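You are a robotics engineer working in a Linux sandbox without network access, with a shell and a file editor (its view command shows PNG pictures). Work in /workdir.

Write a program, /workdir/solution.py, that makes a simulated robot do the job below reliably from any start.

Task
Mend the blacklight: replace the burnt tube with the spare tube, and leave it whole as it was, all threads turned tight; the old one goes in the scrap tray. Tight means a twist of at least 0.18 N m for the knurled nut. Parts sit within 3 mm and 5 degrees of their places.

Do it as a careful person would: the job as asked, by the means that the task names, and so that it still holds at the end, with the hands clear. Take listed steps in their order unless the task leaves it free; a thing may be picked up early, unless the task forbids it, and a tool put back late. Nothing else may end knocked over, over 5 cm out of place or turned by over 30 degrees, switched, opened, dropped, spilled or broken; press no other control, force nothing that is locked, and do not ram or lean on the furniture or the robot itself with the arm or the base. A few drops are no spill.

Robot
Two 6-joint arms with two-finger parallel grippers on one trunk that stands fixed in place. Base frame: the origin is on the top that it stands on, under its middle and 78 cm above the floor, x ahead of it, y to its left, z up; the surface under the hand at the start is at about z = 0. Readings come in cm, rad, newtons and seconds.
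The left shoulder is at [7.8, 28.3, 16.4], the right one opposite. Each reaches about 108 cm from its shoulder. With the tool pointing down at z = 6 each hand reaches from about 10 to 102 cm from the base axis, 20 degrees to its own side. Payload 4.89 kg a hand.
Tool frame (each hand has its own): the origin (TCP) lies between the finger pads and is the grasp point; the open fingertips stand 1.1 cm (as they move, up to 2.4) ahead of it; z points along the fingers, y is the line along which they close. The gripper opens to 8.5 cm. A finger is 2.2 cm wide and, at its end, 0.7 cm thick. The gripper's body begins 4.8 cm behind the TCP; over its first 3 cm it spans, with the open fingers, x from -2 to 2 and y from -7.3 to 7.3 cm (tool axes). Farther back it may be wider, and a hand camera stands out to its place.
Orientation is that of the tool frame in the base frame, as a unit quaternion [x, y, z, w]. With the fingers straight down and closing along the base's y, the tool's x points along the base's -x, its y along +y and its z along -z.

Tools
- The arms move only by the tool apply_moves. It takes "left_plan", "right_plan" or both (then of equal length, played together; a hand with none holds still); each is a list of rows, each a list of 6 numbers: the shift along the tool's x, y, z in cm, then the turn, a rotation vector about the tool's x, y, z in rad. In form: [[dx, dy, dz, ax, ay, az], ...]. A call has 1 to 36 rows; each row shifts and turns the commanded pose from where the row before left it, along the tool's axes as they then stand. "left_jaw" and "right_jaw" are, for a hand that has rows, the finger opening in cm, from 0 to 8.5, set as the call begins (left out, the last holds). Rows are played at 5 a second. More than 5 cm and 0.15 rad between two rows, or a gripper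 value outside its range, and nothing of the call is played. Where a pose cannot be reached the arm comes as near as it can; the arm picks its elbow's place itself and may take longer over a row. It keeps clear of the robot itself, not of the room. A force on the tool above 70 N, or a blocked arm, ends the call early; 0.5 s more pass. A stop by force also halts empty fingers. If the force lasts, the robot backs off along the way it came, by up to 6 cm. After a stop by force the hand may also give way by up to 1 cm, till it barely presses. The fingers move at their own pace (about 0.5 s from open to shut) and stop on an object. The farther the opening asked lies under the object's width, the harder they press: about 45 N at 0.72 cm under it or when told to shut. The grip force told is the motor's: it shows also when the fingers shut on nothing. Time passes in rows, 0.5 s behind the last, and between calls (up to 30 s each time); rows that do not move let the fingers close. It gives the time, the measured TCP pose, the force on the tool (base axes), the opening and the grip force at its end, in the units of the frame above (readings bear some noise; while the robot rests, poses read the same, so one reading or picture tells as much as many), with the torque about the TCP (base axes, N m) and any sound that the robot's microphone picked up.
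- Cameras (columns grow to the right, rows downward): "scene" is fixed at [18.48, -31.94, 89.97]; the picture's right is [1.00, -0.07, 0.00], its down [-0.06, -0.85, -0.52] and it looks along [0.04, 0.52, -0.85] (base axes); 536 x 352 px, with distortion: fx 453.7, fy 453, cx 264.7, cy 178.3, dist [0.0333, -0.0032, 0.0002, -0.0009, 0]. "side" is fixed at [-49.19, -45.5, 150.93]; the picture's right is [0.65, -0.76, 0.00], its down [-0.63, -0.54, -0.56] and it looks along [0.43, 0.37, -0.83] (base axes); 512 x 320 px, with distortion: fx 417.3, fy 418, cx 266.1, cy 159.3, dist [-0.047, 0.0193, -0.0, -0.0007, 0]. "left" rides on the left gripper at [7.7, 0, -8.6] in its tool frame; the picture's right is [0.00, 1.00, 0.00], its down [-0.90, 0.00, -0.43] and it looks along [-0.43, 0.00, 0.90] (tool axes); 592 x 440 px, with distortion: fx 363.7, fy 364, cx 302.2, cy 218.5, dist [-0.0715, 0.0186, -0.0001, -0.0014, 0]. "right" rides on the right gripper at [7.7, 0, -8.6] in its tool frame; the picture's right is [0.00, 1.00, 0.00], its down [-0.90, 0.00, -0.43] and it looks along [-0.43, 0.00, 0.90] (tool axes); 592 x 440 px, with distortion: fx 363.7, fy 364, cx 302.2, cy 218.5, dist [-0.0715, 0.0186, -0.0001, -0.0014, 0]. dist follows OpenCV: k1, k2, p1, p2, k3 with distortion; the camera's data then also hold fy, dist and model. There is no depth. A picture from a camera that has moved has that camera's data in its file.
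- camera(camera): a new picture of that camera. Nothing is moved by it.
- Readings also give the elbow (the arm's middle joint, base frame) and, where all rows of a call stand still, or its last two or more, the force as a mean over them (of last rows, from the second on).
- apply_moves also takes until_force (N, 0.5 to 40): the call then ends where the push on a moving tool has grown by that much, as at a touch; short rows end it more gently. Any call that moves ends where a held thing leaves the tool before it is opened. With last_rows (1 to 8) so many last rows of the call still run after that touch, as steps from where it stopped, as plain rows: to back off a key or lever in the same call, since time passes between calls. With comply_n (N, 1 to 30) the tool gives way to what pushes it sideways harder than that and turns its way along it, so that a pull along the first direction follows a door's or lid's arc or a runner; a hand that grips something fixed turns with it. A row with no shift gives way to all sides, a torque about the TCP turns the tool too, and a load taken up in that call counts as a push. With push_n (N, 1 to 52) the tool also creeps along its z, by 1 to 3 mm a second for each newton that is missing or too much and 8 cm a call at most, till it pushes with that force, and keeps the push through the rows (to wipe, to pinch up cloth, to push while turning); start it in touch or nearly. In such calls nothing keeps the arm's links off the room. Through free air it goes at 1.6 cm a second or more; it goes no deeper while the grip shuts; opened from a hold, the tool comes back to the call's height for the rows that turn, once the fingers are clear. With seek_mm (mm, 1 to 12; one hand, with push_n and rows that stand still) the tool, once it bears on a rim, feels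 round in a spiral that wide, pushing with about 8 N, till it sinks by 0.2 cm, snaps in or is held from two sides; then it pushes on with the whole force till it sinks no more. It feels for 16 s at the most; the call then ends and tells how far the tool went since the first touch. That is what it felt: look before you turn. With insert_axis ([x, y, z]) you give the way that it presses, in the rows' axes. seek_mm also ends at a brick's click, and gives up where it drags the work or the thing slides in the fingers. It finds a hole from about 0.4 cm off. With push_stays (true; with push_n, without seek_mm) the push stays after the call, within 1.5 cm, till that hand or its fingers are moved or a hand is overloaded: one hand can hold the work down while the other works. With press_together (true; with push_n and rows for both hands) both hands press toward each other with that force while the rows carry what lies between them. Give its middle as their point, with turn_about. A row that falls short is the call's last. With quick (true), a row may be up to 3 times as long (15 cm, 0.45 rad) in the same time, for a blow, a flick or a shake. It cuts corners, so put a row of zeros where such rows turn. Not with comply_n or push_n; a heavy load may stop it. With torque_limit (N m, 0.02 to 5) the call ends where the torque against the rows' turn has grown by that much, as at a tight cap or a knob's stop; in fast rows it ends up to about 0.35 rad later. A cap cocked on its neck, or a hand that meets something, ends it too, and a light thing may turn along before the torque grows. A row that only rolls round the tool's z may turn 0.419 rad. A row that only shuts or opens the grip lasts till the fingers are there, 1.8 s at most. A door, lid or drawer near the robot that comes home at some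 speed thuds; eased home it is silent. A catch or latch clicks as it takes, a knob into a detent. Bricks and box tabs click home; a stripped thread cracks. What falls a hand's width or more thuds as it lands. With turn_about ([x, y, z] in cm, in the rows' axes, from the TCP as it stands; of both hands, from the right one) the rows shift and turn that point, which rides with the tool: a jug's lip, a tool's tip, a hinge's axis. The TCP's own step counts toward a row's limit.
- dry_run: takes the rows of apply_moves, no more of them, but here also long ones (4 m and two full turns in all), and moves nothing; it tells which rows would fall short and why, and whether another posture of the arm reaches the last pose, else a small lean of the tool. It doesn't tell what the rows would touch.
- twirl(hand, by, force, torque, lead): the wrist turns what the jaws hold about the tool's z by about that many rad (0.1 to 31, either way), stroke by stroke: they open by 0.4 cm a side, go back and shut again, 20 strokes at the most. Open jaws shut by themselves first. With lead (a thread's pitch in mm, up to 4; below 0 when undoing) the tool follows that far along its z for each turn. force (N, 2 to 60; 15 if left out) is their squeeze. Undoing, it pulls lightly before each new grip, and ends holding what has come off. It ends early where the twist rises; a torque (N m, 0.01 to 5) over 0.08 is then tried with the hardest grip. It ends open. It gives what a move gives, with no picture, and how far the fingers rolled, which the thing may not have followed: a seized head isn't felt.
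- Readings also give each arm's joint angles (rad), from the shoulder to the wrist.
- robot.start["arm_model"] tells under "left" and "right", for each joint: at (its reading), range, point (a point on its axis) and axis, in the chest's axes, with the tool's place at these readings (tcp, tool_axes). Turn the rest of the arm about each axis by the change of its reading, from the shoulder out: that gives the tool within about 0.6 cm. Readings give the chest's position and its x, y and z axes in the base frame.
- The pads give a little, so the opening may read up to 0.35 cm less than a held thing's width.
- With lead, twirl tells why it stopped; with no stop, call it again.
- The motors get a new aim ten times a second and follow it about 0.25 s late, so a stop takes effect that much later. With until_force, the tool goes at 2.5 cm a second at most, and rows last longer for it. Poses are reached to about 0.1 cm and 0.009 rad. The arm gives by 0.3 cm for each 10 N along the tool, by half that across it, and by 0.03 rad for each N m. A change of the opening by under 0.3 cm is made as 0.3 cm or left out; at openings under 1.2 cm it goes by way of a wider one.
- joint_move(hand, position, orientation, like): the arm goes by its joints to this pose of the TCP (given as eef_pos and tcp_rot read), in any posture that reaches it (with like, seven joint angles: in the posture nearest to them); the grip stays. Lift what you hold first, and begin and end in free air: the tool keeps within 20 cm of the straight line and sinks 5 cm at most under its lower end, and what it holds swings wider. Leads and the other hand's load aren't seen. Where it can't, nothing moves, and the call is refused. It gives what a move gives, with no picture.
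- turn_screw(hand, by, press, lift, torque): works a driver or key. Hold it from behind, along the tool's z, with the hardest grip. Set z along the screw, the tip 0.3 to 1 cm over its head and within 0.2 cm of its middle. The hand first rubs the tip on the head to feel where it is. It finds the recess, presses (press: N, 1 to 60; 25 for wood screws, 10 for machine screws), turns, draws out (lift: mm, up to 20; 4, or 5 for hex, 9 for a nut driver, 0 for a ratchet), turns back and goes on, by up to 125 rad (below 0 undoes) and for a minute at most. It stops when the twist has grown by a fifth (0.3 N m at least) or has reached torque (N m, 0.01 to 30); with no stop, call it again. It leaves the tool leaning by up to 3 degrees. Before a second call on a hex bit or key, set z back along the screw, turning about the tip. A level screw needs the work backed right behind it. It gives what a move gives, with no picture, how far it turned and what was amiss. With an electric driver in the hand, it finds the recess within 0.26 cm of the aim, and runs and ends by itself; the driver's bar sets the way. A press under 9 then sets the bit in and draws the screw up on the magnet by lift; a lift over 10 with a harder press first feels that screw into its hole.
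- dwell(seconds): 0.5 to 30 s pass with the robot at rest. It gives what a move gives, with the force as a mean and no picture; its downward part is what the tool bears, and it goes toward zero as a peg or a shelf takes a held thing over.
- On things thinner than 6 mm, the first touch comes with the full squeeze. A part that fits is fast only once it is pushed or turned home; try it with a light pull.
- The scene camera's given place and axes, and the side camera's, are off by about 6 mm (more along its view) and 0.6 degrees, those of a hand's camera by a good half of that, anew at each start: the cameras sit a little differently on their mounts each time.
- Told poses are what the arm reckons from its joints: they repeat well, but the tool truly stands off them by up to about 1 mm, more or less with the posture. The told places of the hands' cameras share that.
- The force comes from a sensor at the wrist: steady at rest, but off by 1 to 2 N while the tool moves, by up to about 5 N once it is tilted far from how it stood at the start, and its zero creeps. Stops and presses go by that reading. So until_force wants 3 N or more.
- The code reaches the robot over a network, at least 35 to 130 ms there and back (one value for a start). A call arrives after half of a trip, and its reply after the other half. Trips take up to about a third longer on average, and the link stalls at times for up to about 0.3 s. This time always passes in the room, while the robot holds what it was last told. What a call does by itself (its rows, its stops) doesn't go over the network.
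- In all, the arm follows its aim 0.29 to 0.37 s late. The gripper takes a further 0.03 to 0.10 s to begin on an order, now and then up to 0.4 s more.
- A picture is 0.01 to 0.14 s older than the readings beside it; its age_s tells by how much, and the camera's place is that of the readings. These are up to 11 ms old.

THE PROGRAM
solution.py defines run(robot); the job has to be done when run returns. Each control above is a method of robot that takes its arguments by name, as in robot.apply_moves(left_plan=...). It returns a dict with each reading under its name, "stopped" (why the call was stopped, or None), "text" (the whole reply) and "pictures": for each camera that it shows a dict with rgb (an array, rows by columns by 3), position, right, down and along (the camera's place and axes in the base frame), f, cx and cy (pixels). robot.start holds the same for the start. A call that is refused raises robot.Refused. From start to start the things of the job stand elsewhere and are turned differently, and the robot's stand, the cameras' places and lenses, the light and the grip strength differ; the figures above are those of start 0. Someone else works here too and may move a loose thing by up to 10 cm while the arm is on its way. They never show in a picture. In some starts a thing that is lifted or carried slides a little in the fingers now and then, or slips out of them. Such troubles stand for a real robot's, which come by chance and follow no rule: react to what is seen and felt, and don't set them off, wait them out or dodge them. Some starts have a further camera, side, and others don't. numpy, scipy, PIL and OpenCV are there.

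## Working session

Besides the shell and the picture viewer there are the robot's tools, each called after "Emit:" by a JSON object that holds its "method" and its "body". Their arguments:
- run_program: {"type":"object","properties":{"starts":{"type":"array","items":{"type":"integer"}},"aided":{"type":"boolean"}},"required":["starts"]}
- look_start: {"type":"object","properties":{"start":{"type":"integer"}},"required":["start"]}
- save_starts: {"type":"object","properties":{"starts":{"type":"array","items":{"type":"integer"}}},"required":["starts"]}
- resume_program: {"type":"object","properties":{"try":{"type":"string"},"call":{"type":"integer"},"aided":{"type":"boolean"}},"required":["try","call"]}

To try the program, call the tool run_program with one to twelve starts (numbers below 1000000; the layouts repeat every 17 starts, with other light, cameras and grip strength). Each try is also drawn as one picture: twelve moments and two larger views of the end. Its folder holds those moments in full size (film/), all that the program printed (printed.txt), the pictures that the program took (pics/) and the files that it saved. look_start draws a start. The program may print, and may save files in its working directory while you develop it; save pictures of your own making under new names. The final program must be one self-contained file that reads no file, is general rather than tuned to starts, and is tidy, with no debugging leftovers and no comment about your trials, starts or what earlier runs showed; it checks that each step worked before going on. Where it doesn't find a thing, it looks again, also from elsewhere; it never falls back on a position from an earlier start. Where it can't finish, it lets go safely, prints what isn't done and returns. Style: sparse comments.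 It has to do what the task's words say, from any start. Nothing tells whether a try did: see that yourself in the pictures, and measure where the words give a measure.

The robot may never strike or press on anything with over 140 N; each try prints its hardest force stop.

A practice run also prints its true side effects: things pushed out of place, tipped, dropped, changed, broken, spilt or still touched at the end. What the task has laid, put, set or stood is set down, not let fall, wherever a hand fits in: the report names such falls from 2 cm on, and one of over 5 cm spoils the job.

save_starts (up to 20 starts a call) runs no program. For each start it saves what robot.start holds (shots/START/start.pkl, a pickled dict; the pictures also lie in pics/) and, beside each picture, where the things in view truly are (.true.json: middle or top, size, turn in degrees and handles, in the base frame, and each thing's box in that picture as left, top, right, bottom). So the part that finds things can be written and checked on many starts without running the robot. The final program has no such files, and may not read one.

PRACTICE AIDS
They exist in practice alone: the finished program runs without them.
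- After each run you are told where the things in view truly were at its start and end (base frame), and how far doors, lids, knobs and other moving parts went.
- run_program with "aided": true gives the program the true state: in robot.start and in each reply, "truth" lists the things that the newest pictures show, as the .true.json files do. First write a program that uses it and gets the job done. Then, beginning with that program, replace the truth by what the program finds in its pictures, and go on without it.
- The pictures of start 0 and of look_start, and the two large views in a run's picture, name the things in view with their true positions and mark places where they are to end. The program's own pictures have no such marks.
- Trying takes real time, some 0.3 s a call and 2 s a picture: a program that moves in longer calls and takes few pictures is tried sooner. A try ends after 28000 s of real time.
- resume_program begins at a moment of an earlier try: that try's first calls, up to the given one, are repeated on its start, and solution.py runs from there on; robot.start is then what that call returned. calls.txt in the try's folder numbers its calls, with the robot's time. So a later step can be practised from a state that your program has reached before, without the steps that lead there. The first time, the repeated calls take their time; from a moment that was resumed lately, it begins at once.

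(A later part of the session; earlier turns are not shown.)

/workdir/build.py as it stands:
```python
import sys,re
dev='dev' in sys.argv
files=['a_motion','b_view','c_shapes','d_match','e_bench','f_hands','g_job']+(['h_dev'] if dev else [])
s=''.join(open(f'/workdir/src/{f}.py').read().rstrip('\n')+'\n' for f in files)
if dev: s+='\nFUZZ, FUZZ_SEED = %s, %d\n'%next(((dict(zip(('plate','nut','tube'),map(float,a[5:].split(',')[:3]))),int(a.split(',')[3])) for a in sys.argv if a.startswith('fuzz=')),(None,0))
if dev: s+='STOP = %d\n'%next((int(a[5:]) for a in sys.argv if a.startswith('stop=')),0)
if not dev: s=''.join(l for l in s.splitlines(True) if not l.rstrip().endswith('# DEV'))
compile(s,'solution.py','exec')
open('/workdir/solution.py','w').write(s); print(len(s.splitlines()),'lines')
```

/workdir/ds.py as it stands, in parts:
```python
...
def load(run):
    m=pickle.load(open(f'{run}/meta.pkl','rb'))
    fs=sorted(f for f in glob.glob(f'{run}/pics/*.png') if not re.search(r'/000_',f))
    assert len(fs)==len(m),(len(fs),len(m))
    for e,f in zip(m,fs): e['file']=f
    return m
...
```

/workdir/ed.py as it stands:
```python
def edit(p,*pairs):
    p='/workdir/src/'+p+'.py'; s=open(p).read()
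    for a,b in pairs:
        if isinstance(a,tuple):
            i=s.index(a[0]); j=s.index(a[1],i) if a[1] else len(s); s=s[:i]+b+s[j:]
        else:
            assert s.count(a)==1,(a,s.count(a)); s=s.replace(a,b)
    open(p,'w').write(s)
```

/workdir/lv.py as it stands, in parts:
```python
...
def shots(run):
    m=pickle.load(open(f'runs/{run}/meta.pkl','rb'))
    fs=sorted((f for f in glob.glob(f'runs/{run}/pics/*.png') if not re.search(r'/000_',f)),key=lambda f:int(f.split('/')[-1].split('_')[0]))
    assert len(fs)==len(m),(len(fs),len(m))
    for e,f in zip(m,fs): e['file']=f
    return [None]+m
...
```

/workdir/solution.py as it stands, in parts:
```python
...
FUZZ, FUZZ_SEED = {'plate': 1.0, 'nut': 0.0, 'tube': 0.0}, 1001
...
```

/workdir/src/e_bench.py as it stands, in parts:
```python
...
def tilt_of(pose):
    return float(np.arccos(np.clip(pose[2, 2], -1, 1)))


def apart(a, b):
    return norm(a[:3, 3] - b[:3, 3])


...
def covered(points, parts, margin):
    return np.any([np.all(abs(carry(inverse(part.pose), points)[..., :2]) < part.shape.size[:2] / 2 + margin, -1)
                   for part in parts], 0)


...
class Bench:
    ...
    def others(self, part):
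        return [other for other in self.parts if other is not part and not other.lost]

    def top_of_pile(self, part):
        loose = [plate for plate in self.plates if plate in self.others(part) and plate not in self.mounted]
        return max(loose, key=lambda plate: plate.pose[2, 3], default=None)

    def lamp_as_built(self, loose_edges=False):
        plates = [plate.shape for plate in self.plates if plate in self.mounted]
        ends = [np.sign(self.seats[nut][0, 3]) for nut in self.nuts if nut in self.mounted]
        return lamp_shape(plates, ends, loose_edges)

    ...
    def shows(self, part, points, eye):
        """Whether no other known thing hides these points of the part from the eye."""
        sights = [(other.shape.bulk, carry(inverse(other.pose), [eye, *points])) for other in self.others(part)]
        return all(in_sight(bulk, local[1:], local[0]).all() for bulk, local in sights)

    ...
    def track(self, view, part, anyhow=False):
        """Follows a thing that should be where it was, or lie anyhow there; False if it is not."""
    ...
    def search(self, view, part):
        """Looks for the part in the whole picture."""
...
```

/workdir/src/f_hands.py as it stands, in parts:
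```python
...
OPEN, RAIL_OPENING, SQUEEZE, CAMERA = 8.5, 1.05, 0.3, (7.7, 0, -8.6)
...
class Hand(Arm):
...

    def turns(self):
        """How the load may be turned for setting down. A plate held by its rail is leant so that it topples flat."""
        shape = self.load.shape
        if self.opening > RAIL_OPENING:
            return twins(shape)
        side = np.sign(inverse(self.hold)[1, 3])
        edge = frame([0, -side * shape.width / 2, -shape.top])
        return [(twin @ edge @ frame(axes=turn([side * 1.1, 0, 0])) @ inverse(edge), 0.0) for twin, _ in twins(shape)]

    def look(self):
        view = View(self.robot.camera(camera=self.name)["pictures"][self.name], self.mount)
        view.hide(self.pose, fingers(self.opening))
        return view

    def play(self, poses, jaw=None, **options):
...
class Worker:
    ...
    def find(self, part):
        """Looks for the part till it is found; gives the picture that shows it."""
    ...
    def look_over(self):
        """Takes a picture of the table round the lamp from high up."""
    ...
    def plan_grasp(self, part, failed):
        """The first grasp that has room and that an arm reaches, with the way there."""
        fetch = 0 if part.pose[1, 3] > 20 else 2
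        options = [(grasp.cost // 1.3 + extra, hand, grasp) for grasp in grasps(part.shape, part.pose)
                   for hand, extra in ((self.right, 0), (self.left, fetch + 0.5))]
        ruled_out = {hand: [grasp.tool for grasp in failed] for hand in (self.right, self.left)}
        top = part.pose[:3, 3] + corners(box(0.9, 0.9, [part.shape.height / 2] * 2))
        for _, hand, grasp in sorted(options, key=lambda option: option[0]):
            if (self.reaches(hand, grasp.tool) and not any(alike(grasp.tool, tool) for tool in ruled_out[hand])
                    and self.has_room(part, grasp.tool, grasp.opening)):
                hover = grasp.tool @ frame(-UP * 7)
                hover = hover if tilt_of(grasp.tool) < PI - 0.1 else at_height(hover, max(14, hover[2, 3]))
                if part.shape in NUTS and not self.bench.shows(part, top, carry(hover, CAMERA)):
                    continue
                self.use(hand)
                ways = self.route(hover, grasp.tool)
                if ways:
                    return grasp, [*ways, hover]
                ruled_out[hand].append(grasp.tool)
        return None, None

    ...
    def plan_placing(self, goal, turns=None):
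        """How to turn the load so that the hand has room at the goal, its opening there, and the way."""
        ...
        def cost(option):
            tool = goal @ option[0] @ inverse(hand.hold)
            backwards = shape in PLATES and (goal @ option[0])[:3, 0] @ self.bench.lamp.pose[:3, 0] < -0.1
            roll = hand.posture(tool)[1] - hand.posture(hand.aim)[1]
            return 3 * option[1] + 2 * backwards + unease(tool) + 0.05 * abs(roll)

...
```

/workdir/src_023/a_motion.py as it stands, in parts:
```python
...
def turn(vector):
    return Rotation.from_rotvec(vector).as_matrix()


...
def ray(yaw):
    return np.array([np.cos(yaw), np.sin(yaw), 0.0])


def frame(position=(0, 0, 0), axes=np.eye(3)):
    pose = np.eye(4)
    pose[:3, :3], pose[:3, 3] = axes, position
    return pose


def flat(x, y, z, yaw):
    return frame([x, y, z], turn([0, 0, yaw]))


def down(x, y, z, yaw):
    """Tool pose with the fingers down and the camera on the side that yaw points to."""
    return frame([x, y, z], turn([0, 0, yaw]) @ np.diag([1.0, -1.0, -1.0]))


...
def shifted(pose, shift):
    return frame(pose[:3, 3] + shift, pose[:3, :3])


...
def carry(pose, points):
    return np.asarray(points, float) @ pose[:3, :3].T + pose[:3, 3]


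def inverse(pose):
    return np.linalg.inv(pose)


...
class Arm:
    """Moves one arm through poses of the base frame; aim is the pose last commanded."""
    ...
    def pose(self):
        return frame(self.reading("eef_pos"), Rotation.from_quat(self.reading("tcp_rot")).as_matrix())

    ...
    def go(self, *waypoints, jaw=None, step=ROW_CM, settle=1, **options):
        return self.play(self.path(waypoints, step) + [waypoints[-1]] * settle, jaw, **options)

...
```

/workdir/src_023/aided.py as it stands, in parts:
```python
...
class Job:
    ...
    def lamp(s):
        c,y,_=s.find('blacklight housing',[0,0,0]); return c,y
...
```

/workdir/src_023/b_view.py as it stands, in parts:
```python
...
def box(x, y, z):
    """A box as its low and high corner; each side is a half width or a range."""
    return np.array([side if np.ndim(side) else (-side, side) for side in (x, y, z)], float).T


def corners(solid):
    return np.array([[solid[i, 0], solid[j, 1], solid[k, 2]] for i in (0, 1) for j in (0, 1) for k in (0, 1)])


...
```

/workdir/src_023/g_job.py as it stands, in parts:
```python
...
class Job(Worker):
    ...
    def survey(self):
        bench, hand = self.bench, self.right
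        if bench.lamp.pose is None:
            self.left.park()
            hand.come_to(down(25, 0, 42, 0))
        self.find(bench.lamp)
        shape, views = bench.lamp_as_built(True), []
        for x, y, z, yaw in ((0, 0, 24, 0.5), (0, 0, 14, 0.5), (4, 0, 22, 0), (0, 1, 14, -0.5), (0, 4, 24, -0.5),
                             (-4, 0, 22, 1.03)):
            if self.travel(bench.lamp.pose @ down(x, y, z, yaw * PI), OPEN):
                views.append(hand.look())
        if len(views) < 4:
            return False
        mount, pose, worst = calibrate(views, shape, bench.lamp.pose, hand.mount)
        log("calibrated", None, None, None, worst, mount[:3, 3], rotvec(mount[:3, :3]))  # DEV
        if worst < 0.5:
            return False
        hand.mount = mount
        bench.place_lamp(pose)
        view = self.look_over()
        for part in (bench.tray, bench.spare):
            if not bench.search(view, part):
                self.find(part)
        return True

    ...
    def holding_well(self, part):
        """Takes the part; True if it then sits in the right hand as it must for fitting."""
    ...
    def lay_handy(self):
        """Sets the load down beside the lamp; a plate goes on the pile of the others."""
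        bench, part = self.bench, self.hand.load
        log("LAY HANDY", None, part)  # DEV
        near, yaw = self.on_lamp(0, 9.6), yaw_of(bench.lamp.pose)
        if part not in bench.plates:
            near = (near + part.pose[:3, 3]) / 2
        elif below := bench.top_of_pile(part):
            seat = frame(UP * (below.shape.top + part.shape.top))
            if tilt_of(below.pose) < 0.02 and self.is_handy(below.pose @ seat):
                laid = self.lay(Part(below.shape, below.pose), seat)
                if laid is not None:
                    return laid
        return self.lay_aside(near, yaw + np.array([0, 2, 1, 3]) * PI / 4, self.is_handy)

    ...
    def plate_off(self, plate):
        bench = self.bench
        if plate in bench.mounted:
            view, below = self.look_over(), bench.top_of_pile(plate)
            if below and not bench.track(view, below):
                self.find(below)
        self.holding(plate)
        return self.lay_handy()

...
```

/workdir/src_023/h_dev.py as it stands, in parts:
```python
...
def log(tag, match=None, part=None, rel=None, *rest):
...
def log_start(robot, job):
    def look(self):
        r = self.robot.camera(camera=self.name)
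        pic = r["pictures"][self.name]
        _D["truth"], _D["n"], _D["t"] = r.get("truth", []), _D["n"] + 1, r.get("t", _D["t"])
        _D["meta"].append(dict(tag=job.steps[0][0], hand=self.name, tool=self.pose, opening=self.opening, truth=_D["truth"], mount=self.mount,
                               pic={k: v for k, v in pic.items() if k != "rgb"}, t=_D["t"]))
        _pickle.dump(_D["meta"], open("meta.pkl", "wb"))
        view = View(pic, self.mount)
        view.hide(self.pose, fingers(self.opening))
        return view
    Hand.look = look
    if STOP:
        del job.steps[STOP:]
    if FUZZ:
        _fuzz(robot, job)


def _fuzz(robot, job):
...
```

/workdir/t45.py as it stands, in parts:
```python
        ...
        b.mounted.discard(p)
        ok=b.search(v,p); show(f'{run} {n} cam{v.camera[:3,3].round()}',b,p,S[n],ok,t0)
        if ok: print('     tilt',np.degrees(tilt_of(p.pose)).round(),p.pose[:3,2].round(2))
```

```bash
cd /workdir && cat pz.py | head -20; python3 - <<'E'
from lv import *
for run in ('024_start18','024_start25','024_start23','024_start21','021_start12'):
    S=shots(run)
    print(run,[(n,t['name'][:6],t['tilt'],round(S[n]['tool'][2,3])) for n in range(18,len(S)) for t in S[n]['truth'] if t['name'] in('lamp bezel','filter pane','tube guard') and t.get('tilt',0)>100][:14])
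E
```

```text
# pz.py RUN name n n n : zoom on the thing in program pictures
from lv import *
S=shots(sys.argv[1]); ims=[]; near=np.array(eval(sys.argv[2]),float)
for n in map(int,sys.argv[3:]):
    e=S[n]; v=vw(e); c=v.project(near).astype(int); r=60
    im=cv2.copyMakeBorder(cv2.imread(e['file']),r,r,r,r,0)[max(c[1],0):c[1]+2*r,max(c[0],0):c[0]+2*r]
    im=cv2.resize(im,(360,360),interpolation=cv2.INTER_CUBIC); cv2.putText(im,str(n),(5,20),0,0.7,(0,0,255),2); ims.append(im)
while len(ims)%4 and len(ims)>4: ims.append(0*ims[0])
k=min(4,len(ims))
cv2.imwrite('v/a.png',np.vstack([np.hstack(ims[i:i+k]) for i in range(0,len(ims),k)]))
024_start18 [(22, 'lamp b', 180, 26), (23, 'lamp b', 180, 14), (24, 'lamp b', 180, 7), (25, 'lamp b', 179, 7), (26, 'lamp b', 180, 14), (27, 'lamp b', 180, 40), (28, 'lamp b', 180, 15), (29, 'lamp b', 180, 11), (30, 'filter', 180, 26), (30, 'lamp b', 180, 26), (31, 'filter', 180, 14), (31, 'lamp b', 180, 14), (34, 'filter', 180, 14), (34, 'lamp b', 180, 14)]
024_start25 [(30, 'filter', 180, 26), (31, 'filter', 180, 14), (32, 'filter', 180, 6), (33, 'filter', 180, 7), (34, 'filter', 180, 14), (35, 'filter', 180, 40), (36, 'filter', 180, 14), (37, 'filter', 180, 11), (38, 'filter', 180, 26), (39, 'filter', 180, 11), (40, 'filter', 180, 26), (41, 'filter', 180, 11), (42, 'filter', 180, 26), (43, 'filter', 180, 11)]
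024_start23 [(33, 'lamp b', 180, 7), (34, 'lamp b', 179, 7), (35, 'lamp b', 180, 14), (36, 'lamp b', 180, 40), (37, 'lamp b', 180, 15), (38, 'lamp b', 180, 11), (39, 'filter', 180, 26), (39, 'lamp b', 180, 26), (40, 'filter', 180, 14), (40, 'lamp b', 180, 14), (41, 'filter', 180, 6), (41, 'lamp b', 180, 6), (42, 'filter', 179, 6), (42, 'lamp b', 180, 6)]
024_start21 [(24, 'lamp b', 180, 6), (25, 'lamp b', 179, 7), (30, 'filter', 180, 26), (30, 'lamp b', 180, 26), (31, 'filter', 180, 14), (31, 'lamp b', 180, 14), (38, 'filter', 180, 26), (38, 'lamp b', 180, 26), (39, 'filter', 180, 11), (39, 'lamp b', 180, 11), (40, 'filter', 180, 26), (40, 'lamp b', 180, 26), (41, 'filter', 180, 11), (41, 'lamp b', 180, 11)]
021_start12 [(97, 'tube g', 124, 26), (98, 'tube g', 124, 11), (99, 'tube g', 132, 26), (100, 'tube g', 132, 10), (101, 'tube g', 132, 26), (102, 'tube g', 132, 11), (103, 'tube g', 132, 9), (104, 'tube g', 176, 7), (105, 'tube g', 180, 14), (106, 'tube g', 180, 14), (107, 'tube g', 180, 6), (108, 'tube g', 179, 11), (109, 'tube g', 179, 11), (110, 'tube g', 180, 11)]
```

```bash
cd /workdir && python3 - <<'E'
from lv import *
def crop(run,n):
    S=shots(run); im=cv2.imread(S[n]['file']); im=(255*(im/255.)**0.75).astype(np.uint8); cv2.putText(im,f'{run} {n} '+' '.join(f"{t['name'][:6]}{t['tilt']}" for t in S[n]['truth'] if t['name'] in('lamp bezel','filter pane','tube guard')),(5,20),0,0.5,(0,0,255),1); return im
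rows=[[crop('024_start18',26),crop('024_start27',26)],[crop('024_start18',34),crop('024_start19',34)],[crop('021_start12',106),crop('024_start23',50)]]
cv2.imwrite('v/a.png',np.vstack([np.hstack(r) for r in rows]))
E
```

```text
(no output)
```

View /workdir/v/a.png

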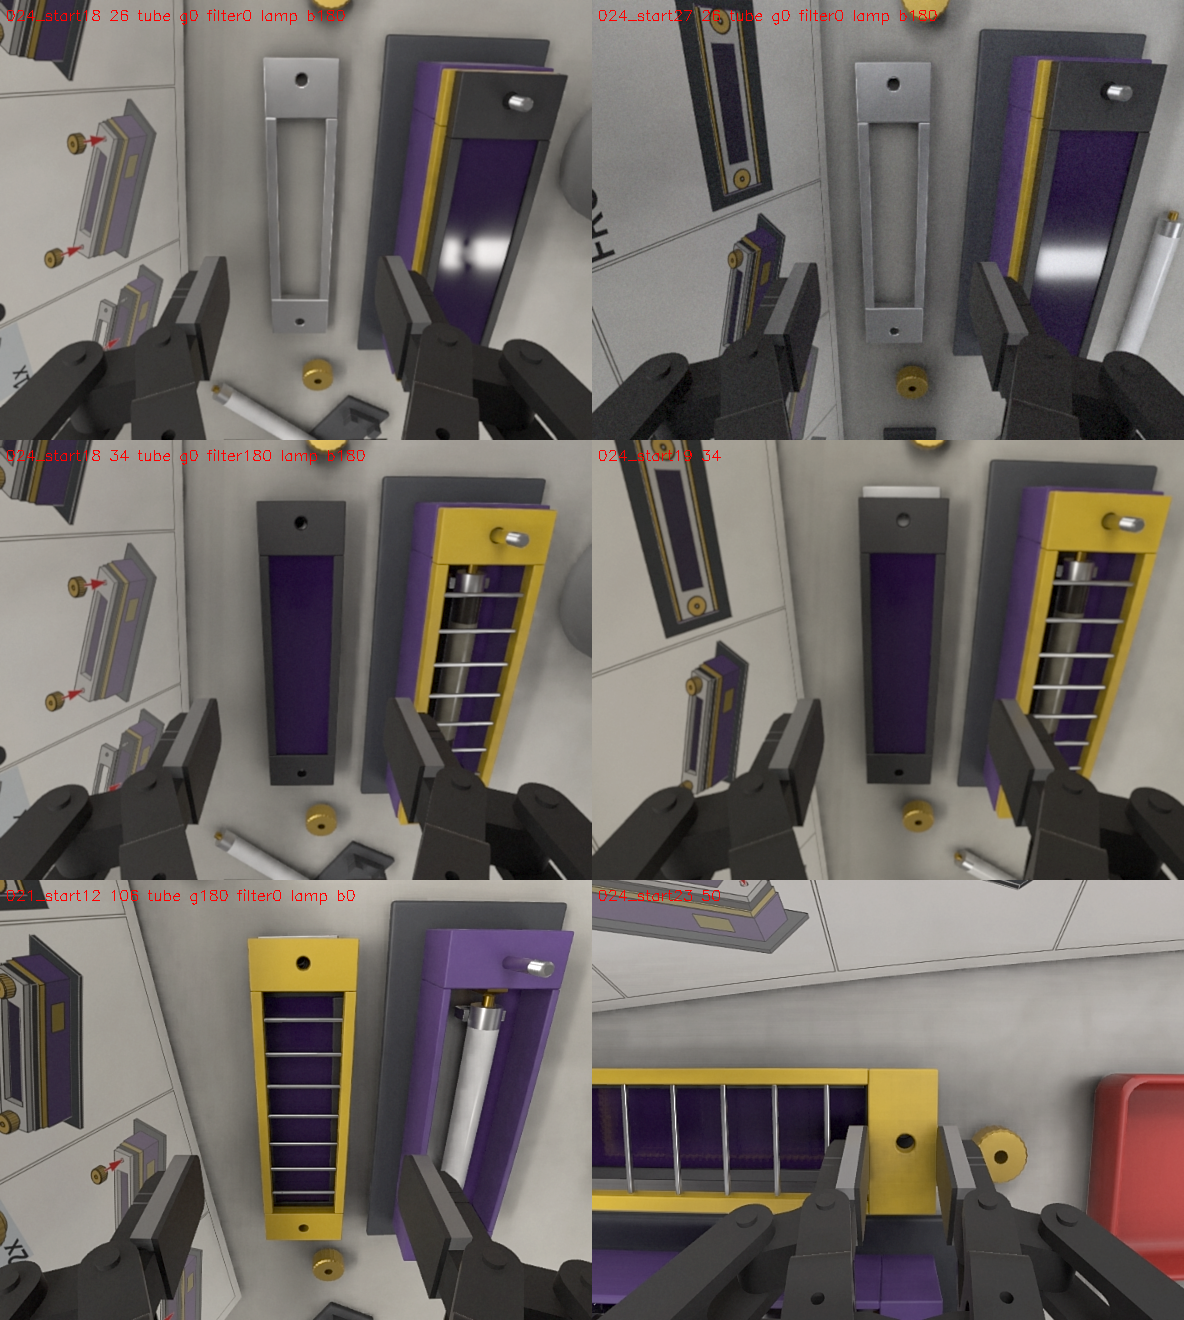

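```bash
cd /workdir && python3 - <<'E'
from lv import *
def crop(run,n):
    S=shots(run); im=cv2.imread(S[n]['file']); im=(255*(im/255.)**0.75).astype(np.uint8); cv2.putText(im,f'{run} {n}',(5,20),0,0.5,(0,0,255),1); return im
rows=[[crop('024_start24',17),crop('024_start24',31)],[crop('024_start21',39),crop('024_start21',41)]]
cv2.imwrite('v/a.png',np.vstack([np.hstack(r) for r in rows]))
E
grep " dry " runs/024_start24/log.txt | head -105 | sed 's/hand would fall short: row [0-9, ]*//; s/the arm would meet//; s/; no clear posture.*//' | awk '{$1="";$2="";print}' | sort -u | grep -v "z\[ \?0\.[0-9]* -" | cut -c1-130 | awk '/-0\.[678]/' | head -30; sed -n '70,78p' runs/024_start24/log.txt | cut -c1-200
```

```text
  l [10.1 31.4 3.03] z[-0.33 0.47 -0.82] y141 n27 "left (row 27: the robot's body; short by 3.2 cm and 0.0 rad
  l [10.1 31.4 3.03] z[-0.33 0.47 -0.82] y141 n35 "left (row 35: the robot's body; short by 3.2 cm and 0.0 rad
  l [10.17 31.65 2.87] z[-0.4 0.4 -0.83] y135 n25 "left (row 25: the robot's body; short by 3.2 cm and 0.0 rad
  l [10.17 31.65 2.87] z[-0.4 0.4 -0.83] y135 n33 "left (row 33: the robot's body; short by 3.2 cm and 0.0 rad
  l [10.42 31.72 3.03] z[-0.48 0.32 -0.82] y130 n25 "left (row 21: the robot's body; short by 1.5 cm and 0.122 rad
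  l [10.59 31.23 2.62] z[-0.56 0.55 -0.62] y135 n28 "left (row 28: the robot's body; short by 1.3 cm and 0.0 rad
  l [10.59 31.23 2.62] z[-0.56 0.55 -0.62] y135 n36 "left (row 36: the robot's body; short by 1.3 cm and 0.0 rad
  r [ 9.74 31.75 3.03] z[-0.33 0.47 -0.82] y-39 n14 "right (row 14: the robot's body; short by 3.5 cm and 0.0 rad
  r [ 9.74 31.75 3.03] z[-0.33 0.47 -0.82] y-39 n24 "right (row 24: the robot's body; short by 3.5 cm and 0.0 rad
  r [10.1 31.4 3.03] z[-0.33 0.47 -0.82] y141 n36 "right (row 36: the robot's body; short by 2.8 cm and 0.0 rad
  r [10.17 31.65 2.87] z[-0.4 0.4 -0.83] y135 n36 "right (row 36: the robot's body; short by 2.9 cm and 0.0 rad
  r [10.42 31.72 3.03] z[-0.48 0.32 -0.82] y130 n36 "right (row 36: the robot's body; short by 2.5 cm and 0.0 rad
 171.5    mv r [13.01  8.98 10.2 ] y53 e[-0.  0. -0.] F[ 0.2  -0.02  0.35] T[-0.05  0.05  0.  ] o2.52 g17.7  
 175.4    mv r [12.98  8.98 10.14] y81 e[-0.02  0.   -0.03] F[-0.8 -0.1 -0.3] T[ 0.01 -0.1  -0.01] o3.47 g0.0  
 179.5    mv r [12.99  9.   10.21] y53 e[-0.    0.01 -0.04] F[ 0.6 -0.3 -0.1] T[ 0.05  0.06 -0.01] o2.52 g17.6  
 181.0    mv r [12.97  8.96 10.97] y53 e[-0.02 -0.02  0.02] F[ 0.2 -0.2 -1.3] T[0.03 0.04 0.  ] o2.52 g17.7  
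 182.2    mv r [12.97  8.97 11.36] y53 e[-0.01 -0.01 -0.01] F[ 0.5 -0.1 -1.5] T[ 0.03  0.08 -0.02] o2.52 g17.6  
 182.2 hold knurled nut/U #16 ok e0.64 c0.97 s0.65 at [12.95  8.98  9.52] y53.3 t0.0 ERR [-0.05 -0.02 -0.08] -0.0 tt0 rel [-0.01 -0.03  1.85]
 185.1    mv r [13.75 20.81 11.35] y-90 e[-0.02  0.02 -0.  ] F[-0.2  0.4 -0.4] T[-0.05 -0.04 -0.01] o2.27 g0.1 STOP stopped in row 10 (right hand): the held thing left the tool; the commanded pose is 
 185.1 SLIP
 187.7    mv r [14.73 20.84 26.04] y-0 e[-0.01  0.    0.  ] F[-0.53 -0.32  0.37] T[ 0.01 -0.03 -0.01] o8.51 g0.1  
```

View /workdir/v/a.png

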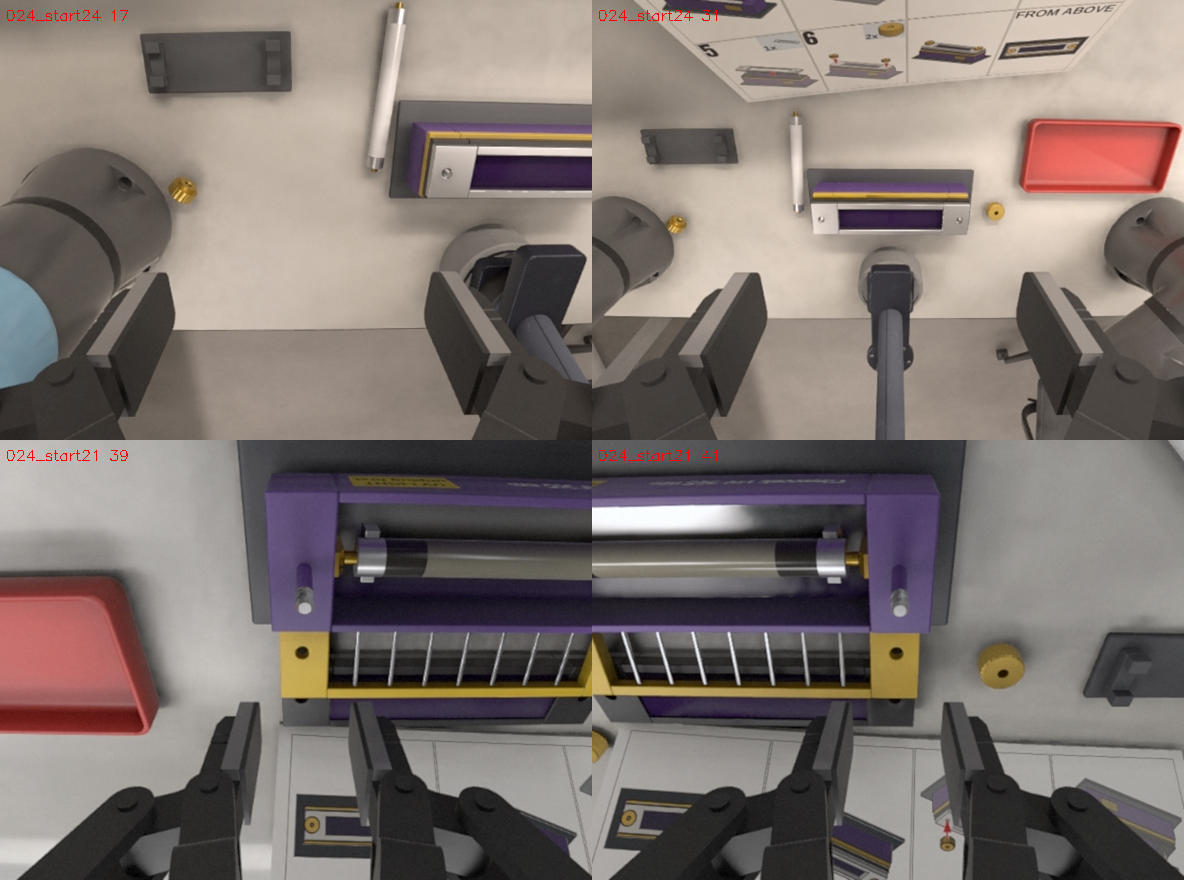

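```bash
cd /workdir && python3 - <<'E'
import glob,re,numpy as np
for run in sorted(glob.glob('runs/01[5-9]_*')+glob.glob('runs/02*_*')):
    try: L=open(run+'/log.txt').read().split('\n')
    except: continue
    step=''
    for i,l in enumerate(L):
        if ' STEP ' in l: step=l.split('STEP')[1].strip()
        if l.endswith(' SLIP') and 'nut' in step:
            fz=any('FUZZ' in k for k in L[max(0,i-6):i])
            if fz: continue
            mv=[k for k in L[max(0,i-12):i] if ' mv ' in k]
            g=lambda k: np.array(re.search(r'\[([^\]]*)\]',k).group(1).split(),float)
            nxt=next((k for k in L[i:] if re.search(r'search (knurled )?nut/',k)),None)
            p=g(nxt) if nxt else None
            d=min(np.hypot(p[0]-6,abs(p[1])-42),99) if nxt else -1
            print(run[5:],step[:5],'from',g(mv[-2]).round(0),'at',g(mv[-1]).round(0),'row',re.findall(r'row (\d+)',mv[-1]),'->',p.round(0) if nxt else None,nxt and re.search(r'nut/(.)',nxt).group(1),'base',round(d,1),'post',round(np.hypot(*p[:2]),1) if nxt else '')
E
```

```text
015_start8 take  from [18.  6. 11.] at [16. -1. 11.] row ['10'] -> None None base -1 post 
018_start0 take  from [26. 10.  7.] at [26.  8.  7.] row ['11'] -> [24.  7.  1.] U base 38.9 post 24.9
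018_start13 take  from [ 25. -23.   8.] at [ 26. -22.   6.] row ['15'] -> [ 32. -11.   1.] T base 40.7 post 33.6
018_start6 take  from [21.  1.  3.] at [21.  1.  7.] row ['3'] -> [26.  2.  1.] U base 45.0 post 26.2
018_start7 take  from [ 11. -23.   7.] at [ 11. -15.   7.] row ['4'] -> [  4. -11.   1.] I base 30.7 post 11.9
018_start8 take  from [25.  1.  3.] at [25.  1.  7.] row ['3'] -> [25.  1.  1.] U base 45.2 post 25.2
019_start2 screw from [ 33. -13.   7.] at [18. -4. 11.] row ['11'] -> [22. -3.  2.] U base 42.5 post 22.7
019_start2 screw from [ 26. -10.   3.] at [ 26. -10.   7.] row ['3'] -> [23. -9.  1.] I base 37.6 post 25.1
020_start4 take  from [18. -9. 11.] at [ 33. -15.  11.] row ['11'] -> [ 31. -14.   1.] U base 37.5 post 34.2
021_start2 take  from [18. 14. 11.] at [25. 20. 11.] row ['10'] -> [33. 22.  1.] U base 34.1 post 39.6
022_start113 take  from [18.  9. 11.] at [26. 15. 11.] row ['10'] -> [24. 15.  1.] I base 32.8 post 28.0
022_start118 take  from [13. -9. 11.] at [ 11. -16.  11.] row ['9'] -> [ 29. -12.   1.] T base 38.1 post 31.1
022_start118 take  from [ 28. -12.   3.] at [ 28. -12.   7.] row ['3'] -> [ 25. -10.   1.] T base 37.9 post 27.2
023_start20 screw from [26. 14.  3.] at [26. 14.  7.] row ['3'] -> [26. 15.  1.] U base 34.1 post 29.9
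023_start24 take  from [16. -9. 10.] at [16. -9. 12.] row ['2'] -> [ 28. -11.   2.] I base 38.0 post 29.8
023_start24 screw from [ 21. -14.   3.] at [ 21. -14.   7.] row ['3'] -> [ 15. -13.   1.] T base 30.2 post 19.7
023_start26 screw from [23.  8.  3.] at [23.  8.  7.] row ['3'] -> [24. 12.  1.] I base 34.7 post 27.0
023_start28 take  from [18.  9. 11.] at [25. 15. 12.] row ['10'] -> [14. 26.  1.] T base 17.7 post 30.1
023_start31 screw from [26. 24.  3.] at [26. 24.  7.] row ['3'] -> [25. 29.  1.] I base 23.3 post 38.0
024_start24 take  from [13.  9. 11.] at [14. 21. 11.] row ['10'] -> [ 9. 32.  1.] T base 10.2 post 33.7
```

```bash
cd /workdir && sed -n '/FUZZ DROP tube guard/,$p' runs/024_start30/log.txt | grep -v "refresh" | cut -c1-190 | sed -n '3,50p'
```

```text
 308.3 SLIP
 310.9    mv r [ 27.91 -10.42  26.05] y0 e[ 0.01 -0.02  0.04] F[-0.03 -0.51  0.39] T[ 0.06  0.07 -0.01] o8.53 g0.1  
 310.9 search tube guard #38 ok e0.76 c0.99 s1.00 at [ 23.53 -10.35   3.57] y-89.5 t30.5
 310.9 grasp tube guard right 3.728 3.300 [-0.05 -8.9   2.59]
 321.9    mv r [ 25.86 -18.96  13.12] y0 e[0.   0.02 0.  ] F[ 0.97 -0.32 -0.48] T[0.01 0.08 0.02] o3.31 g0.0  
 321.9 track tube guard #39 ok e0.72 c0.98 s0.73 at [ 23.6  -10.44   3.55] y-89.2 t28.3
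 323.4    mv r [ 24.84 -19.13   9.27] y0 e[0.   0.04 0.01] F[ 0.7 -0.3  0.1] T[0.02 0.12 0.01] o3.31 g0.1  
 325.7    mv r [ 24.3  -19.29   6.37] y0 e[ 0.03 -0.02  0.05] F[0.8 0.1 0.3] T[-0.01  0.12  0.02] o3.31 g0.1  
 326.7    mv r [ 24.31 -19.28   6.34] y1 e[ 0.04 -0.01  0.02] F[0.83 0.15 0.42] T[-0.03  0.07  0.02] o2.27 g0.0 STOP stopped in row 1 (right hand): the held thing left the tool; the commande
 327.6    mv r [ 24.32 -19.28   6.33] y1 e[ 0.01 -0.    0.  ] F[0.68 0.03 0.04] T[-0.02  0.11  0.02] o3.31 g0.1  
 327.6 MISSED tube guard
 328.9    mv r [ 25.88 -19.01  13.15] y0 e[ 0.01 -0.01  0.02] F[ 0.4 -0.2 -0.2] T[0.02 0.09 0.  ] o3.31 g0.1  
 328.9 track tube guard #40 BAD e0.44 c0.50 s0.79 at [ 24.05 -11.16   3.55] y-90.4 t28.0
 331.3    mv r [ 24.61 -10.38  25.97] y0 e[ 0.    0.01 -0.01] F[ 0.31 -0.07  0.21] T[0.05 0.07 0.01] o8.53 g0.0  
 331.3 search tube guard #41 ok e0.75 c0.99 s1.00 at [ 24.09 -11.21   1.83] y-92.0 t10.0
 331.3 grasp tube guard right 2.825 3.300 [-0.   -8.9   2.27]
 346.7    mv r [22.86 -2.56 11.2 ] y178 e[ 0.02 -0.03 -0.  ] F[0.  0.1 0.6] T[-0.01  0.    0.01] o3.31 g0.1  
 346.7 track tube guard #42 BAD e0.51 c0.62 s0.73 at [ 24.03 -11.22   2.01] y-91.1 t10.5
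 353.1    mv r [ 25.15 -11.25  26.01] y-0 e[ 0.04 -0.02  0.01] F[ 0.1  -0.24 -0.24] T[ 0.07 -0.06 -0.01] o8.5 g0.2  
 353.1 search tube guard #43 ok e0.75 c0.99 s1.00 at [ 24.07 -11.2    1.78] y-91.9 t9.7
 353.1 grasp tube guard right 3.484 3.300 [-0.    8.9   2.27]
 363.6    mv r [22.78 -2.49 11.09] y-2 e[-0.02 -0.02 -0.02] F[ 0.3 -0.1  0.4] T[0.01 0.04 0.01] o3.31 g0.0  
 363.6 track tube guard #44 ok e0.85 c0.98 s0.69 at [ 24.11 -11.2    1.91] y-91.8 t11.0
 365.1    mv r [23.39 -2.45  7.32] y-2 e[ 0.   -0.02 -0.  ] F[-0.1 -0.1  0.2] T[0.03 0.01 0.02] o3.31 g0.1  
 367.4    mv r [23.97 -2.34  4.4 ] y-2 e[0.01 0.01 0.02] F[-0.3  0.   0.7] T[-0.01 -0.03  0.02] o3.31 g0.0  
 368.5    mv r [23.95 -2.33  4.62] y-2 e[-0.01  0.02  0.24] F[-0.79 -0.11  3.83] T[-0.11  0.02 -0.04] o2.3 g0.1  
 370.0    mv r [23.95 -2.34  4.63] y-2 e[-0.01  0.    0.21] F[0.17 0.1  0.46] T[0.   0.07 0.  ] o3.31 g0.1  
 370.0 MISSED tube guard
 371.3    mv r [22.78 -2.48 11.15] y-2 e[-0.02 -0.02  0.03] F[ 0.3 -0.3 -0.2] T[0.04 0.02 0.  ] o3.31 g0.0  
 371.3 track tube guard #45 ok e0.86 c0.98 s0.69 at [ 24.1  -11.35   1.89] y-91.7 t11.4 ERR [ 0.   -0.15 -0.01] 0.3 tt11
 371.3 grasp tube guard right 3.668 3.300 [-0.05  8.9   2.59]
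 377.6    mv r [ 24.76 -20.48  11.35] y179 e[-0.   -0.03  0.05] F[ 0.2 -0.3 -0.1] T[0.03 0.05 0.01] o3.31 g0.0  
 377.6 track tube guard #46 ok e0.68 c0.91 s0.73 at [ 24.14 -11.33   1.78] y-92.1 t11.5 ERR [ 0.04 -0.13 -0.12] -0.1 tt11
 379.1    mv r [ 24.32 -20.18   7.47] y178 e[-0.   -0.    0.01] F[ 0.4 -0.8  0.3] T[0.12 0.06 0.  ] o3.31 g0.0  
 381.4    mv r [ 24.03 -20.15   4.44] y178 e[ 0.    0.04 -0.02] F[ 0.5 -0.5  0.3] T[0.07 0.08 0.01] o3.31 g0.1  
 382.7    mv r [ 24.03 -20.16   4.43] y178 e[ 0.    0.03 -0.02] F[ 0.34 -0.32  0.24] T[-0.03  0.09  0.01] o2.59 g16.4  
 384.4    mv r [ 23.94 -20.21  12.45] y178 e[-0.07 -0.02  0.01] F[-0.1  0.3 -1.1] T[-0.08  0.01  0.01] o2.59 g16.2  
 384.4 hold tube guard #47 ok e0.77 c0.98 s0.38 at [ 24.12 -11.37   9.73] y-91.8 t11.3 rel [-0.04  8.84  2.63]
 384.4 LAY HANDY tube guard
 386.2    mv r [ 28.45 -19.26   6.96] y179 e[-0.02  0.01 -0.04] F[ 0.5  0.1 -0.7] T[-0.06  0.1   0.  ] o2.59 g16.4  
 386.2 hold tube guard #48 ok e0.67 c0.97 s0.38 at [ 27.83 -10.44   4.52] y-90.4 t0.5 rel [0.   8.84 2.52]
 387.7    mv r [ 28.44 -19.23   5.81] y179 e[-0.04  0.02  0.01] F[ 0.9 -0.2 -0.6] T[-0.01  0.17  0.02] o2.59 g16.5  
 389.4    mv r [ 28.45 -19.26   4.54] y179 e[-0.03 -0.01 -0.  ] F[ 0.7 -0.3 -0.1] T[0.01 0.1  0.01] o2.59 g17.1 STOP stopped in row 6 (right hand): the force on the tool changed by as much a
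 390.5    mv r [ 28.45 -19.26   4.54] y179 e[-0. -0. -0.] F[ 0.78 -0.38 -0.1 ] T[0.06 0.18 0.  ] o3.38 g0.0  
 392.4    mv r [ 29.36 -19.25  14.03] y179 e[ 0.02 -0.    0.02] F[ 0.7 -0.5 -0.5] T[ 0.05  0.15 -0.02] o3.38 g0.0  
 392.4 track tube guard #49 ok e0.80 c0.99 s0.84 at [ 27.84 -10.44   2.1 ] y-90.5 t0.0 ERR [ 0.04 -0.04  0.  ] -0.5 tt0
```

```bash
cd /workdir && python3 - <<'E'
from ed import edit
edit('f_hands',
 (("    def turns(self):","    def look(self):"),'''    def turns(self):
        """How the load may be turned for setting down. A plate held askew may be set on an edge, to topple flat."""
        shape, (_, aside, above) = self.load.shape, -self.hold[2, :3]
        if not self.pinching:
            return twins(shape)
        side, lean = np.sign(aside), np.arctan2(abs(aside), above)
        rolls = [1.1] if self.opening < RAIL_OPENING else [roll for roll in (0, 0.3, 0.6, 0.9) if roll < lean + 0.1]
        edge = np.array([0, side * shape.width / 2, shape.top])
        return [(twin @ frame([0, side * min(roll, 0.6), 0] - edge, turn([side * roll, 0, 0])) @ frame(edge), 0.0)
                for twin, _ in twins(shape) for roll in rolls]

'''),
 ("return 3 * option[1] + 2 * backwards","return 3 * tilt_of(option[0]) + 2 * backwards"),
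 ("""        top = part.pose[:3, 3] + corners(box(0.9, 0.9, [part.shape.height / 2] * 2))
""","""        top = carry(part.pose, corners(box(*0.35 * part.shape.size[:2], [part.shape.height / 2] * 2)))
"""),
 ("""                if part.shape in NUTS and not self.bench.shows(part, top, carry(hover, CAMERA)):
                    continue
""","""                tracked = part.shape not in TUBES and grasp.width > RAIL_OPENING
                if tracked and not self.bench.shows(part, top, carry(hover, CAMERA)):
                    continue
"""))
edit('e_bench',
 (("    def top_of_pile(","    def lamp_as_built("),'''    def tops_of_piles(self, part):
        """The loose plates but this one that have no other on them, the nearest to the lamp first."""
        loose = [plate for plate in self.plates if plate in self.others(part) and plate not in self.mounted]
        tops = [plate for plate in loose
                if not any(other.pose[2, 3] > plate.pose[2, 3] + 0.3 and covered(plate.pose[:3, 3], [other], 2.5)
                           for other in loose)]
        return sorted(tops, key=lambda plate: apart(plate.pose, self.lamp.pose))

'''))
edit('g_job',
 ("""        elif below := bench.top_of_pile(part):
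""","""        for below in bench.tops_of_piles(part) if part in bench.plates else ():
"""),
 ("""            view, below = self.look_over(), bench.top_of_pile(plate)
            if below and not bench.track(view, below):
                self.find(below)
""","""            view = self.look_over()
            for below in bench.tops_of_piles(plate):
                if not bench.track(view, below):
                    self.find(below)
"""))
E
grep -n "top_of_pile" src/*.py; timeout 250 python3 t50.py | head -4; timeout 200 python3 t41.py; cat t37.py | head -30
```

```text
1 [13.  5.] R1.8r>1:[_0_10__0]0 NONE R1.8r | R1.8r>1:[_0_10__1]0 NONE R1.8r | R1.8r>1:[0_9_2]0 R1.8r R1.8r |
2 [18.  5.] R1.8r>1:[_0_10__0]0 NONE R1.8r | R1.8r>1:[0_9_1]0 NONE R1.8r | R1.8r>1:[0_9_2]0 R1.8r R1.8r |
3 [18.  0.] R1.8r>1:[_0_10__0]0 NONE R1.8r | R1.8r>1:[_0_10__1]0 NONE R1.8r | R1.8r>1:[_0_10__2]0 R1.8r R1.8r |
4 [18.  0.] R1.8r>1:[0_9_0]0 NONE R1.8r | R1.8r>1:[0_9_1]0 NONE R1.8r | R1.8r>1:[0_9_2]0 R1.8r R1.8r |
0 [18. 20.] P3.4r P3.5r P4.2r H P3.8r P4.4r P4.2r H NONE P3.7r P4.2r H
1 [13.  5.] P3.4r P3.5r P4.2r H P3.8r P4.4r P4.2r H NONE P3.7r P4.2r H
2 [18.  5.] P3.4r P3.5r P4.2r H P3.8r P4.4r P4.2r H NONE P3.7r P4.2r H
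3 [18.  0.] P3.4r P3.5r P4.2r H P3.8r P4.4r P4.2r H NONE P3.7r P4.2r H
4 [18.  0.] P3.4r P3.5r P4.2r H P3.8r P4.4r P4.2r H NONE P3.7r P4.2r H
5 [13.  5.] P3.4r P3.5r P4.2r H P3.8r P4.4r P4.2r H NONE P3.7r P4.2r H
6 [13. 15.] P3.4r P3.5r P3.5r H P3.8r P4.4r P3.8r H NONE P3.7r P3.5r H
7 [13.  0.] P3.4r P3.5r P4.2r H P3.8r P4.4r P4.2r H NONE P3.7r P4.2r H
8 [18. 15.] P3.4r P3.5r P4.2r H P3.8r P4.4r P4.2r H NONE P3.7r P4.2r H
9 [13.  5.] P3.4r P3.5r P4.2r H P3.8r P4.4r P4.2r H NONE P3.7r P4.2r H
10 [13. 15.] P3.5r P3.5r P4.2r H P3.8r P4.4r P4.2r H NONE P3.7r P4.2r H
11 [18.  0.] P3.4r P3.5r P4.2r H P3.8r P4.4r P4.2r H NONE P3.7r P4.2r H
12 [18.  0.] P3.4r P3.5r P4.2r H P3.8r P4.4r P4.2r H NONE P3.7r P4.2r H
13 [ 18. -10.] P3.4r P3.5r P4.2r H P3.8r P4.4r P4.2r H NONE P3.7r P4.2r H
14 [18. 10.] P3.4r P3.5r P4.2r H P3.8r P4.4r P4.2r H NONE P3.7r P4.2r H
15 [ 18. -10.] P3.4r P3.5r P4.2r H P3.8r P4.4r P4.2r H NONE P3.7r P4.2r H
16 [13.  0.] P3.4r P3.5r P4.2r H P3.8r P4.4r P4.2r H NONE P3.7r P4.2r H
# spare grasps in all layouts with the new tool and wrist model
from t30 import *
import json
Arm.can_go.__globals__["log_dry"]=lambda *a:None
for k in range(17):
    n={}
    for f in glob.glob(f'shots/{k}/pics/*.true.json'):
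        x=json.load(open(f)); x=x if isinstance(x,list) else x.get('things',x.get('truth',x))
        for t in x: n[t['name']]=t
    P=lambda t: flat(*t['centre'],np.radians(t['yaw']))
    w=Worker(FakeRobot()); b=w.bench; w.use=lambda h: setattr(w,'hand',h); w.right.aim=down(25,0,42,0); w.left.aim=down(28,22,40,0)
    b.place_lamp(at_height(P(n['tube guard']),0)); b.spare.pose,b.spare.lost=P(n['spare tube']),False
    if 'leaflet' in n: b.leaflet.pose,b.leaflet.lost=at_height(P(n['leaflet']),0),False
    out=[]
    for p in (*b.nuts,*b.plates[::-1],b.burnt):
        if p not in b.nuts:
            g,_=w.plan_grasp(p,[]); out.append(f'{g.cost:.1f}/{g.opening:.1f}' if g else 'NONE')
        b.mounted.discard(p); p.lost=True
        if p in b.plates: p.lost=False; p.pose=b.lamp.pose@frame([0,9.6,{BEZEL:.4,PANE:1.25,GUARD:2.1}[p.shape]])
    g,_=w.plan_grasp(b.spare,[]); out.append(f'| spare {w.hand.name} {g.cost:.1f}' if g else 'NONE')
    for p in b.plates:
        g,_=w.plan_grasp(p,[]); out.append(f'{g.cost:.1f}/{g.opening:.1f}' if g else 'NONE'); b.mounted.add(p); b.place_lamp(b.lamp.pose)
    print(k,*out)Traceback (most recent call last):
  File "/workdir/t50.py", line 30, in <module>
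    else: seen.add(k); print(k,b.lamp.pose[:2,3].round(),*out,flush=True)
                       ~~~~~^^^^^^^^^^^^^^^^^^^^^^^^^^^^^^^^^^^^^^^^^^^^^
BrokenPipeError: [Errno 32] Broken pipe
Exception ignored on flushing sys.stdout:
BrokenPipeError: [Errno 32] Broken pipe
```

```bash
cd /workdir && timeout 300 python3 t37.py | cut -c1-150 && python3 - <<'E'
from ed import edit
edit('h_dev',
 ("""    if FUZZ:
        _fuzz(robot, job)
""","""    if FUZZ and FUZZ_SEED >= 2000:
        _drops(robot, job)
    elif FUZZ:
        _fuzz(robot, job)


def _drops(robot, job):
    rng = np.random.default_rng(int(abs(robot.start["pictures"]["scene"]["position"][0]) * 1e4) + FUZZ_SEED)

    def drop(plate, state):
        hand = job.right
        if state:
            return job.plate_off(plate)
        if not job.holding_well(plate):
            return False
        want = 2.89 + plate.shape.width / 2 + rng.uniform(-0.3, 0.03) if rng.random() < 0.65 else rng.uniform(0, 7)
        goal = job.bench.lamp.pose @ frame([rng.uniform(-0.4, 0.4), want, 9.15])
        plan = job.plan_placing(goal)
        hand.go(*plan[3], goal @ plan[0] @ inverse(hand.hold))
        log("FUZZ DROP", None, plate, None, want)
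        state.append(1)
        held = hand.opening
        Arm.play(hand, [hand.aim], held + 1.0)
        hand.play([shifted(hand.aim, ray(0) * rng.uniform(0.5, 3))], held - SQUEEZE)

    steps = []
    for step in job.steps:
        steps.append(step)
        if step[1] == job.plate_off:
            steps += [("drop test", drop, step[2], []) for _ in range(int(FUZZ["plate"]))]
    job.steps[:] = steps
"""))
E
python3 build.py dev fuzz=4,0,0,2001 stop=6
```

```text
0 0.0/5.4 0.0/6.0 0.0/6.6 0.4/1.9 | spare left 0.6 0.0/6.6 0.0/6.0 0.0/5.4
1 0.0/5.4 0.0/6.0 0.0/6.6 0.4/1.9 | spare right 0.1 0.0/6.6 0.0/6.0 0.0/5.4
2 0.0/5.4 0.0/6.0 0.0/6.6 0.4/1.9 | spare right 0.1 0.0/6.6 0.0/6.0 0.0/5.4
3 0.0/5.4 0.0/6.0 0.0/6.6 0.4/1.9 | spare right 0.2 0.0/6.6 0.0/6.0 0.0/5.4
4 0.0/5.4 0.0/6.0 0.0/6.6 0.4/1.9 | spare right 0.1 0.0/6.6 0.2/5.5 0.5/4.9
5 0.0/5.4 0.0/6.0 0.0/6.6 0.4/1.9 | spare right 0.1 0.0/6.6 0.0/6.0 0.2/4.9
6 0.0/5.4 0.0/6.0 0.0/6.6 0.4/1.9 | spare right 0.5 0.0/6.6 0.0/6.0 0.0/5.4
7 0.0/5.4 0.0/6.0 0.0/6.6 0.4/1.9 | spare right 0.1 0.0/6.6 0.0/6.0 0.0/5.4
8 0.0/5.4 0.0/6.0 0.0/6.6 0.4/1.9 | spare right 0.0 0.0/6.6 0.0/6.0 0.0/5.4
9 0.0/5.4 0.0/6.0 0.0/6.6 0.4/1.9 | spare right 0.2 0.0/6.6 0.0/6.0 0.0/5.4
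10 0.0/5.4 0.0/6.0 0.0/6.6 0.4/1.9 | spare right 0.0 0.0/6.6 0.0/6.0 0.0/5.4
11 0.0/5.4 0.0/6.0 0.0/6.6 0.4/1.9 | spare right 0.1 0.0/6.6 0.0/6.0 0.0/5.4
12 0.0/5.4 0.0/6.0 0.0/6.6 0.4/1.9 | spare right 0.1 0.0/6.6 0.0/6.0 0.0/5.4
13 0.0/5.4 0.0/6.0 0.0/6.6 0.4/1.9 | spare right 0.1 0.0/6.6 0.0/6.0 0.0/5.4
14 0.0/5.4 0.0/6.0 0.0/6.6 0.4/1.9 | spare right 0.2 0.0/6.6 0.0/6.0 0.0/5.4
15 0.0/5.4 0.0/6.0 0.0/6.6 0.4/1.9 | spare right 0.1 0.0/6.6 0.0/6.0 0.0/5.4
16 0.0/5.4 0.0/6.0 0.0/6.6 0.4/1.9 | spare right 0.2 0.0/6.6 0.0/6.0 0.0/5.4
2080 lines
```

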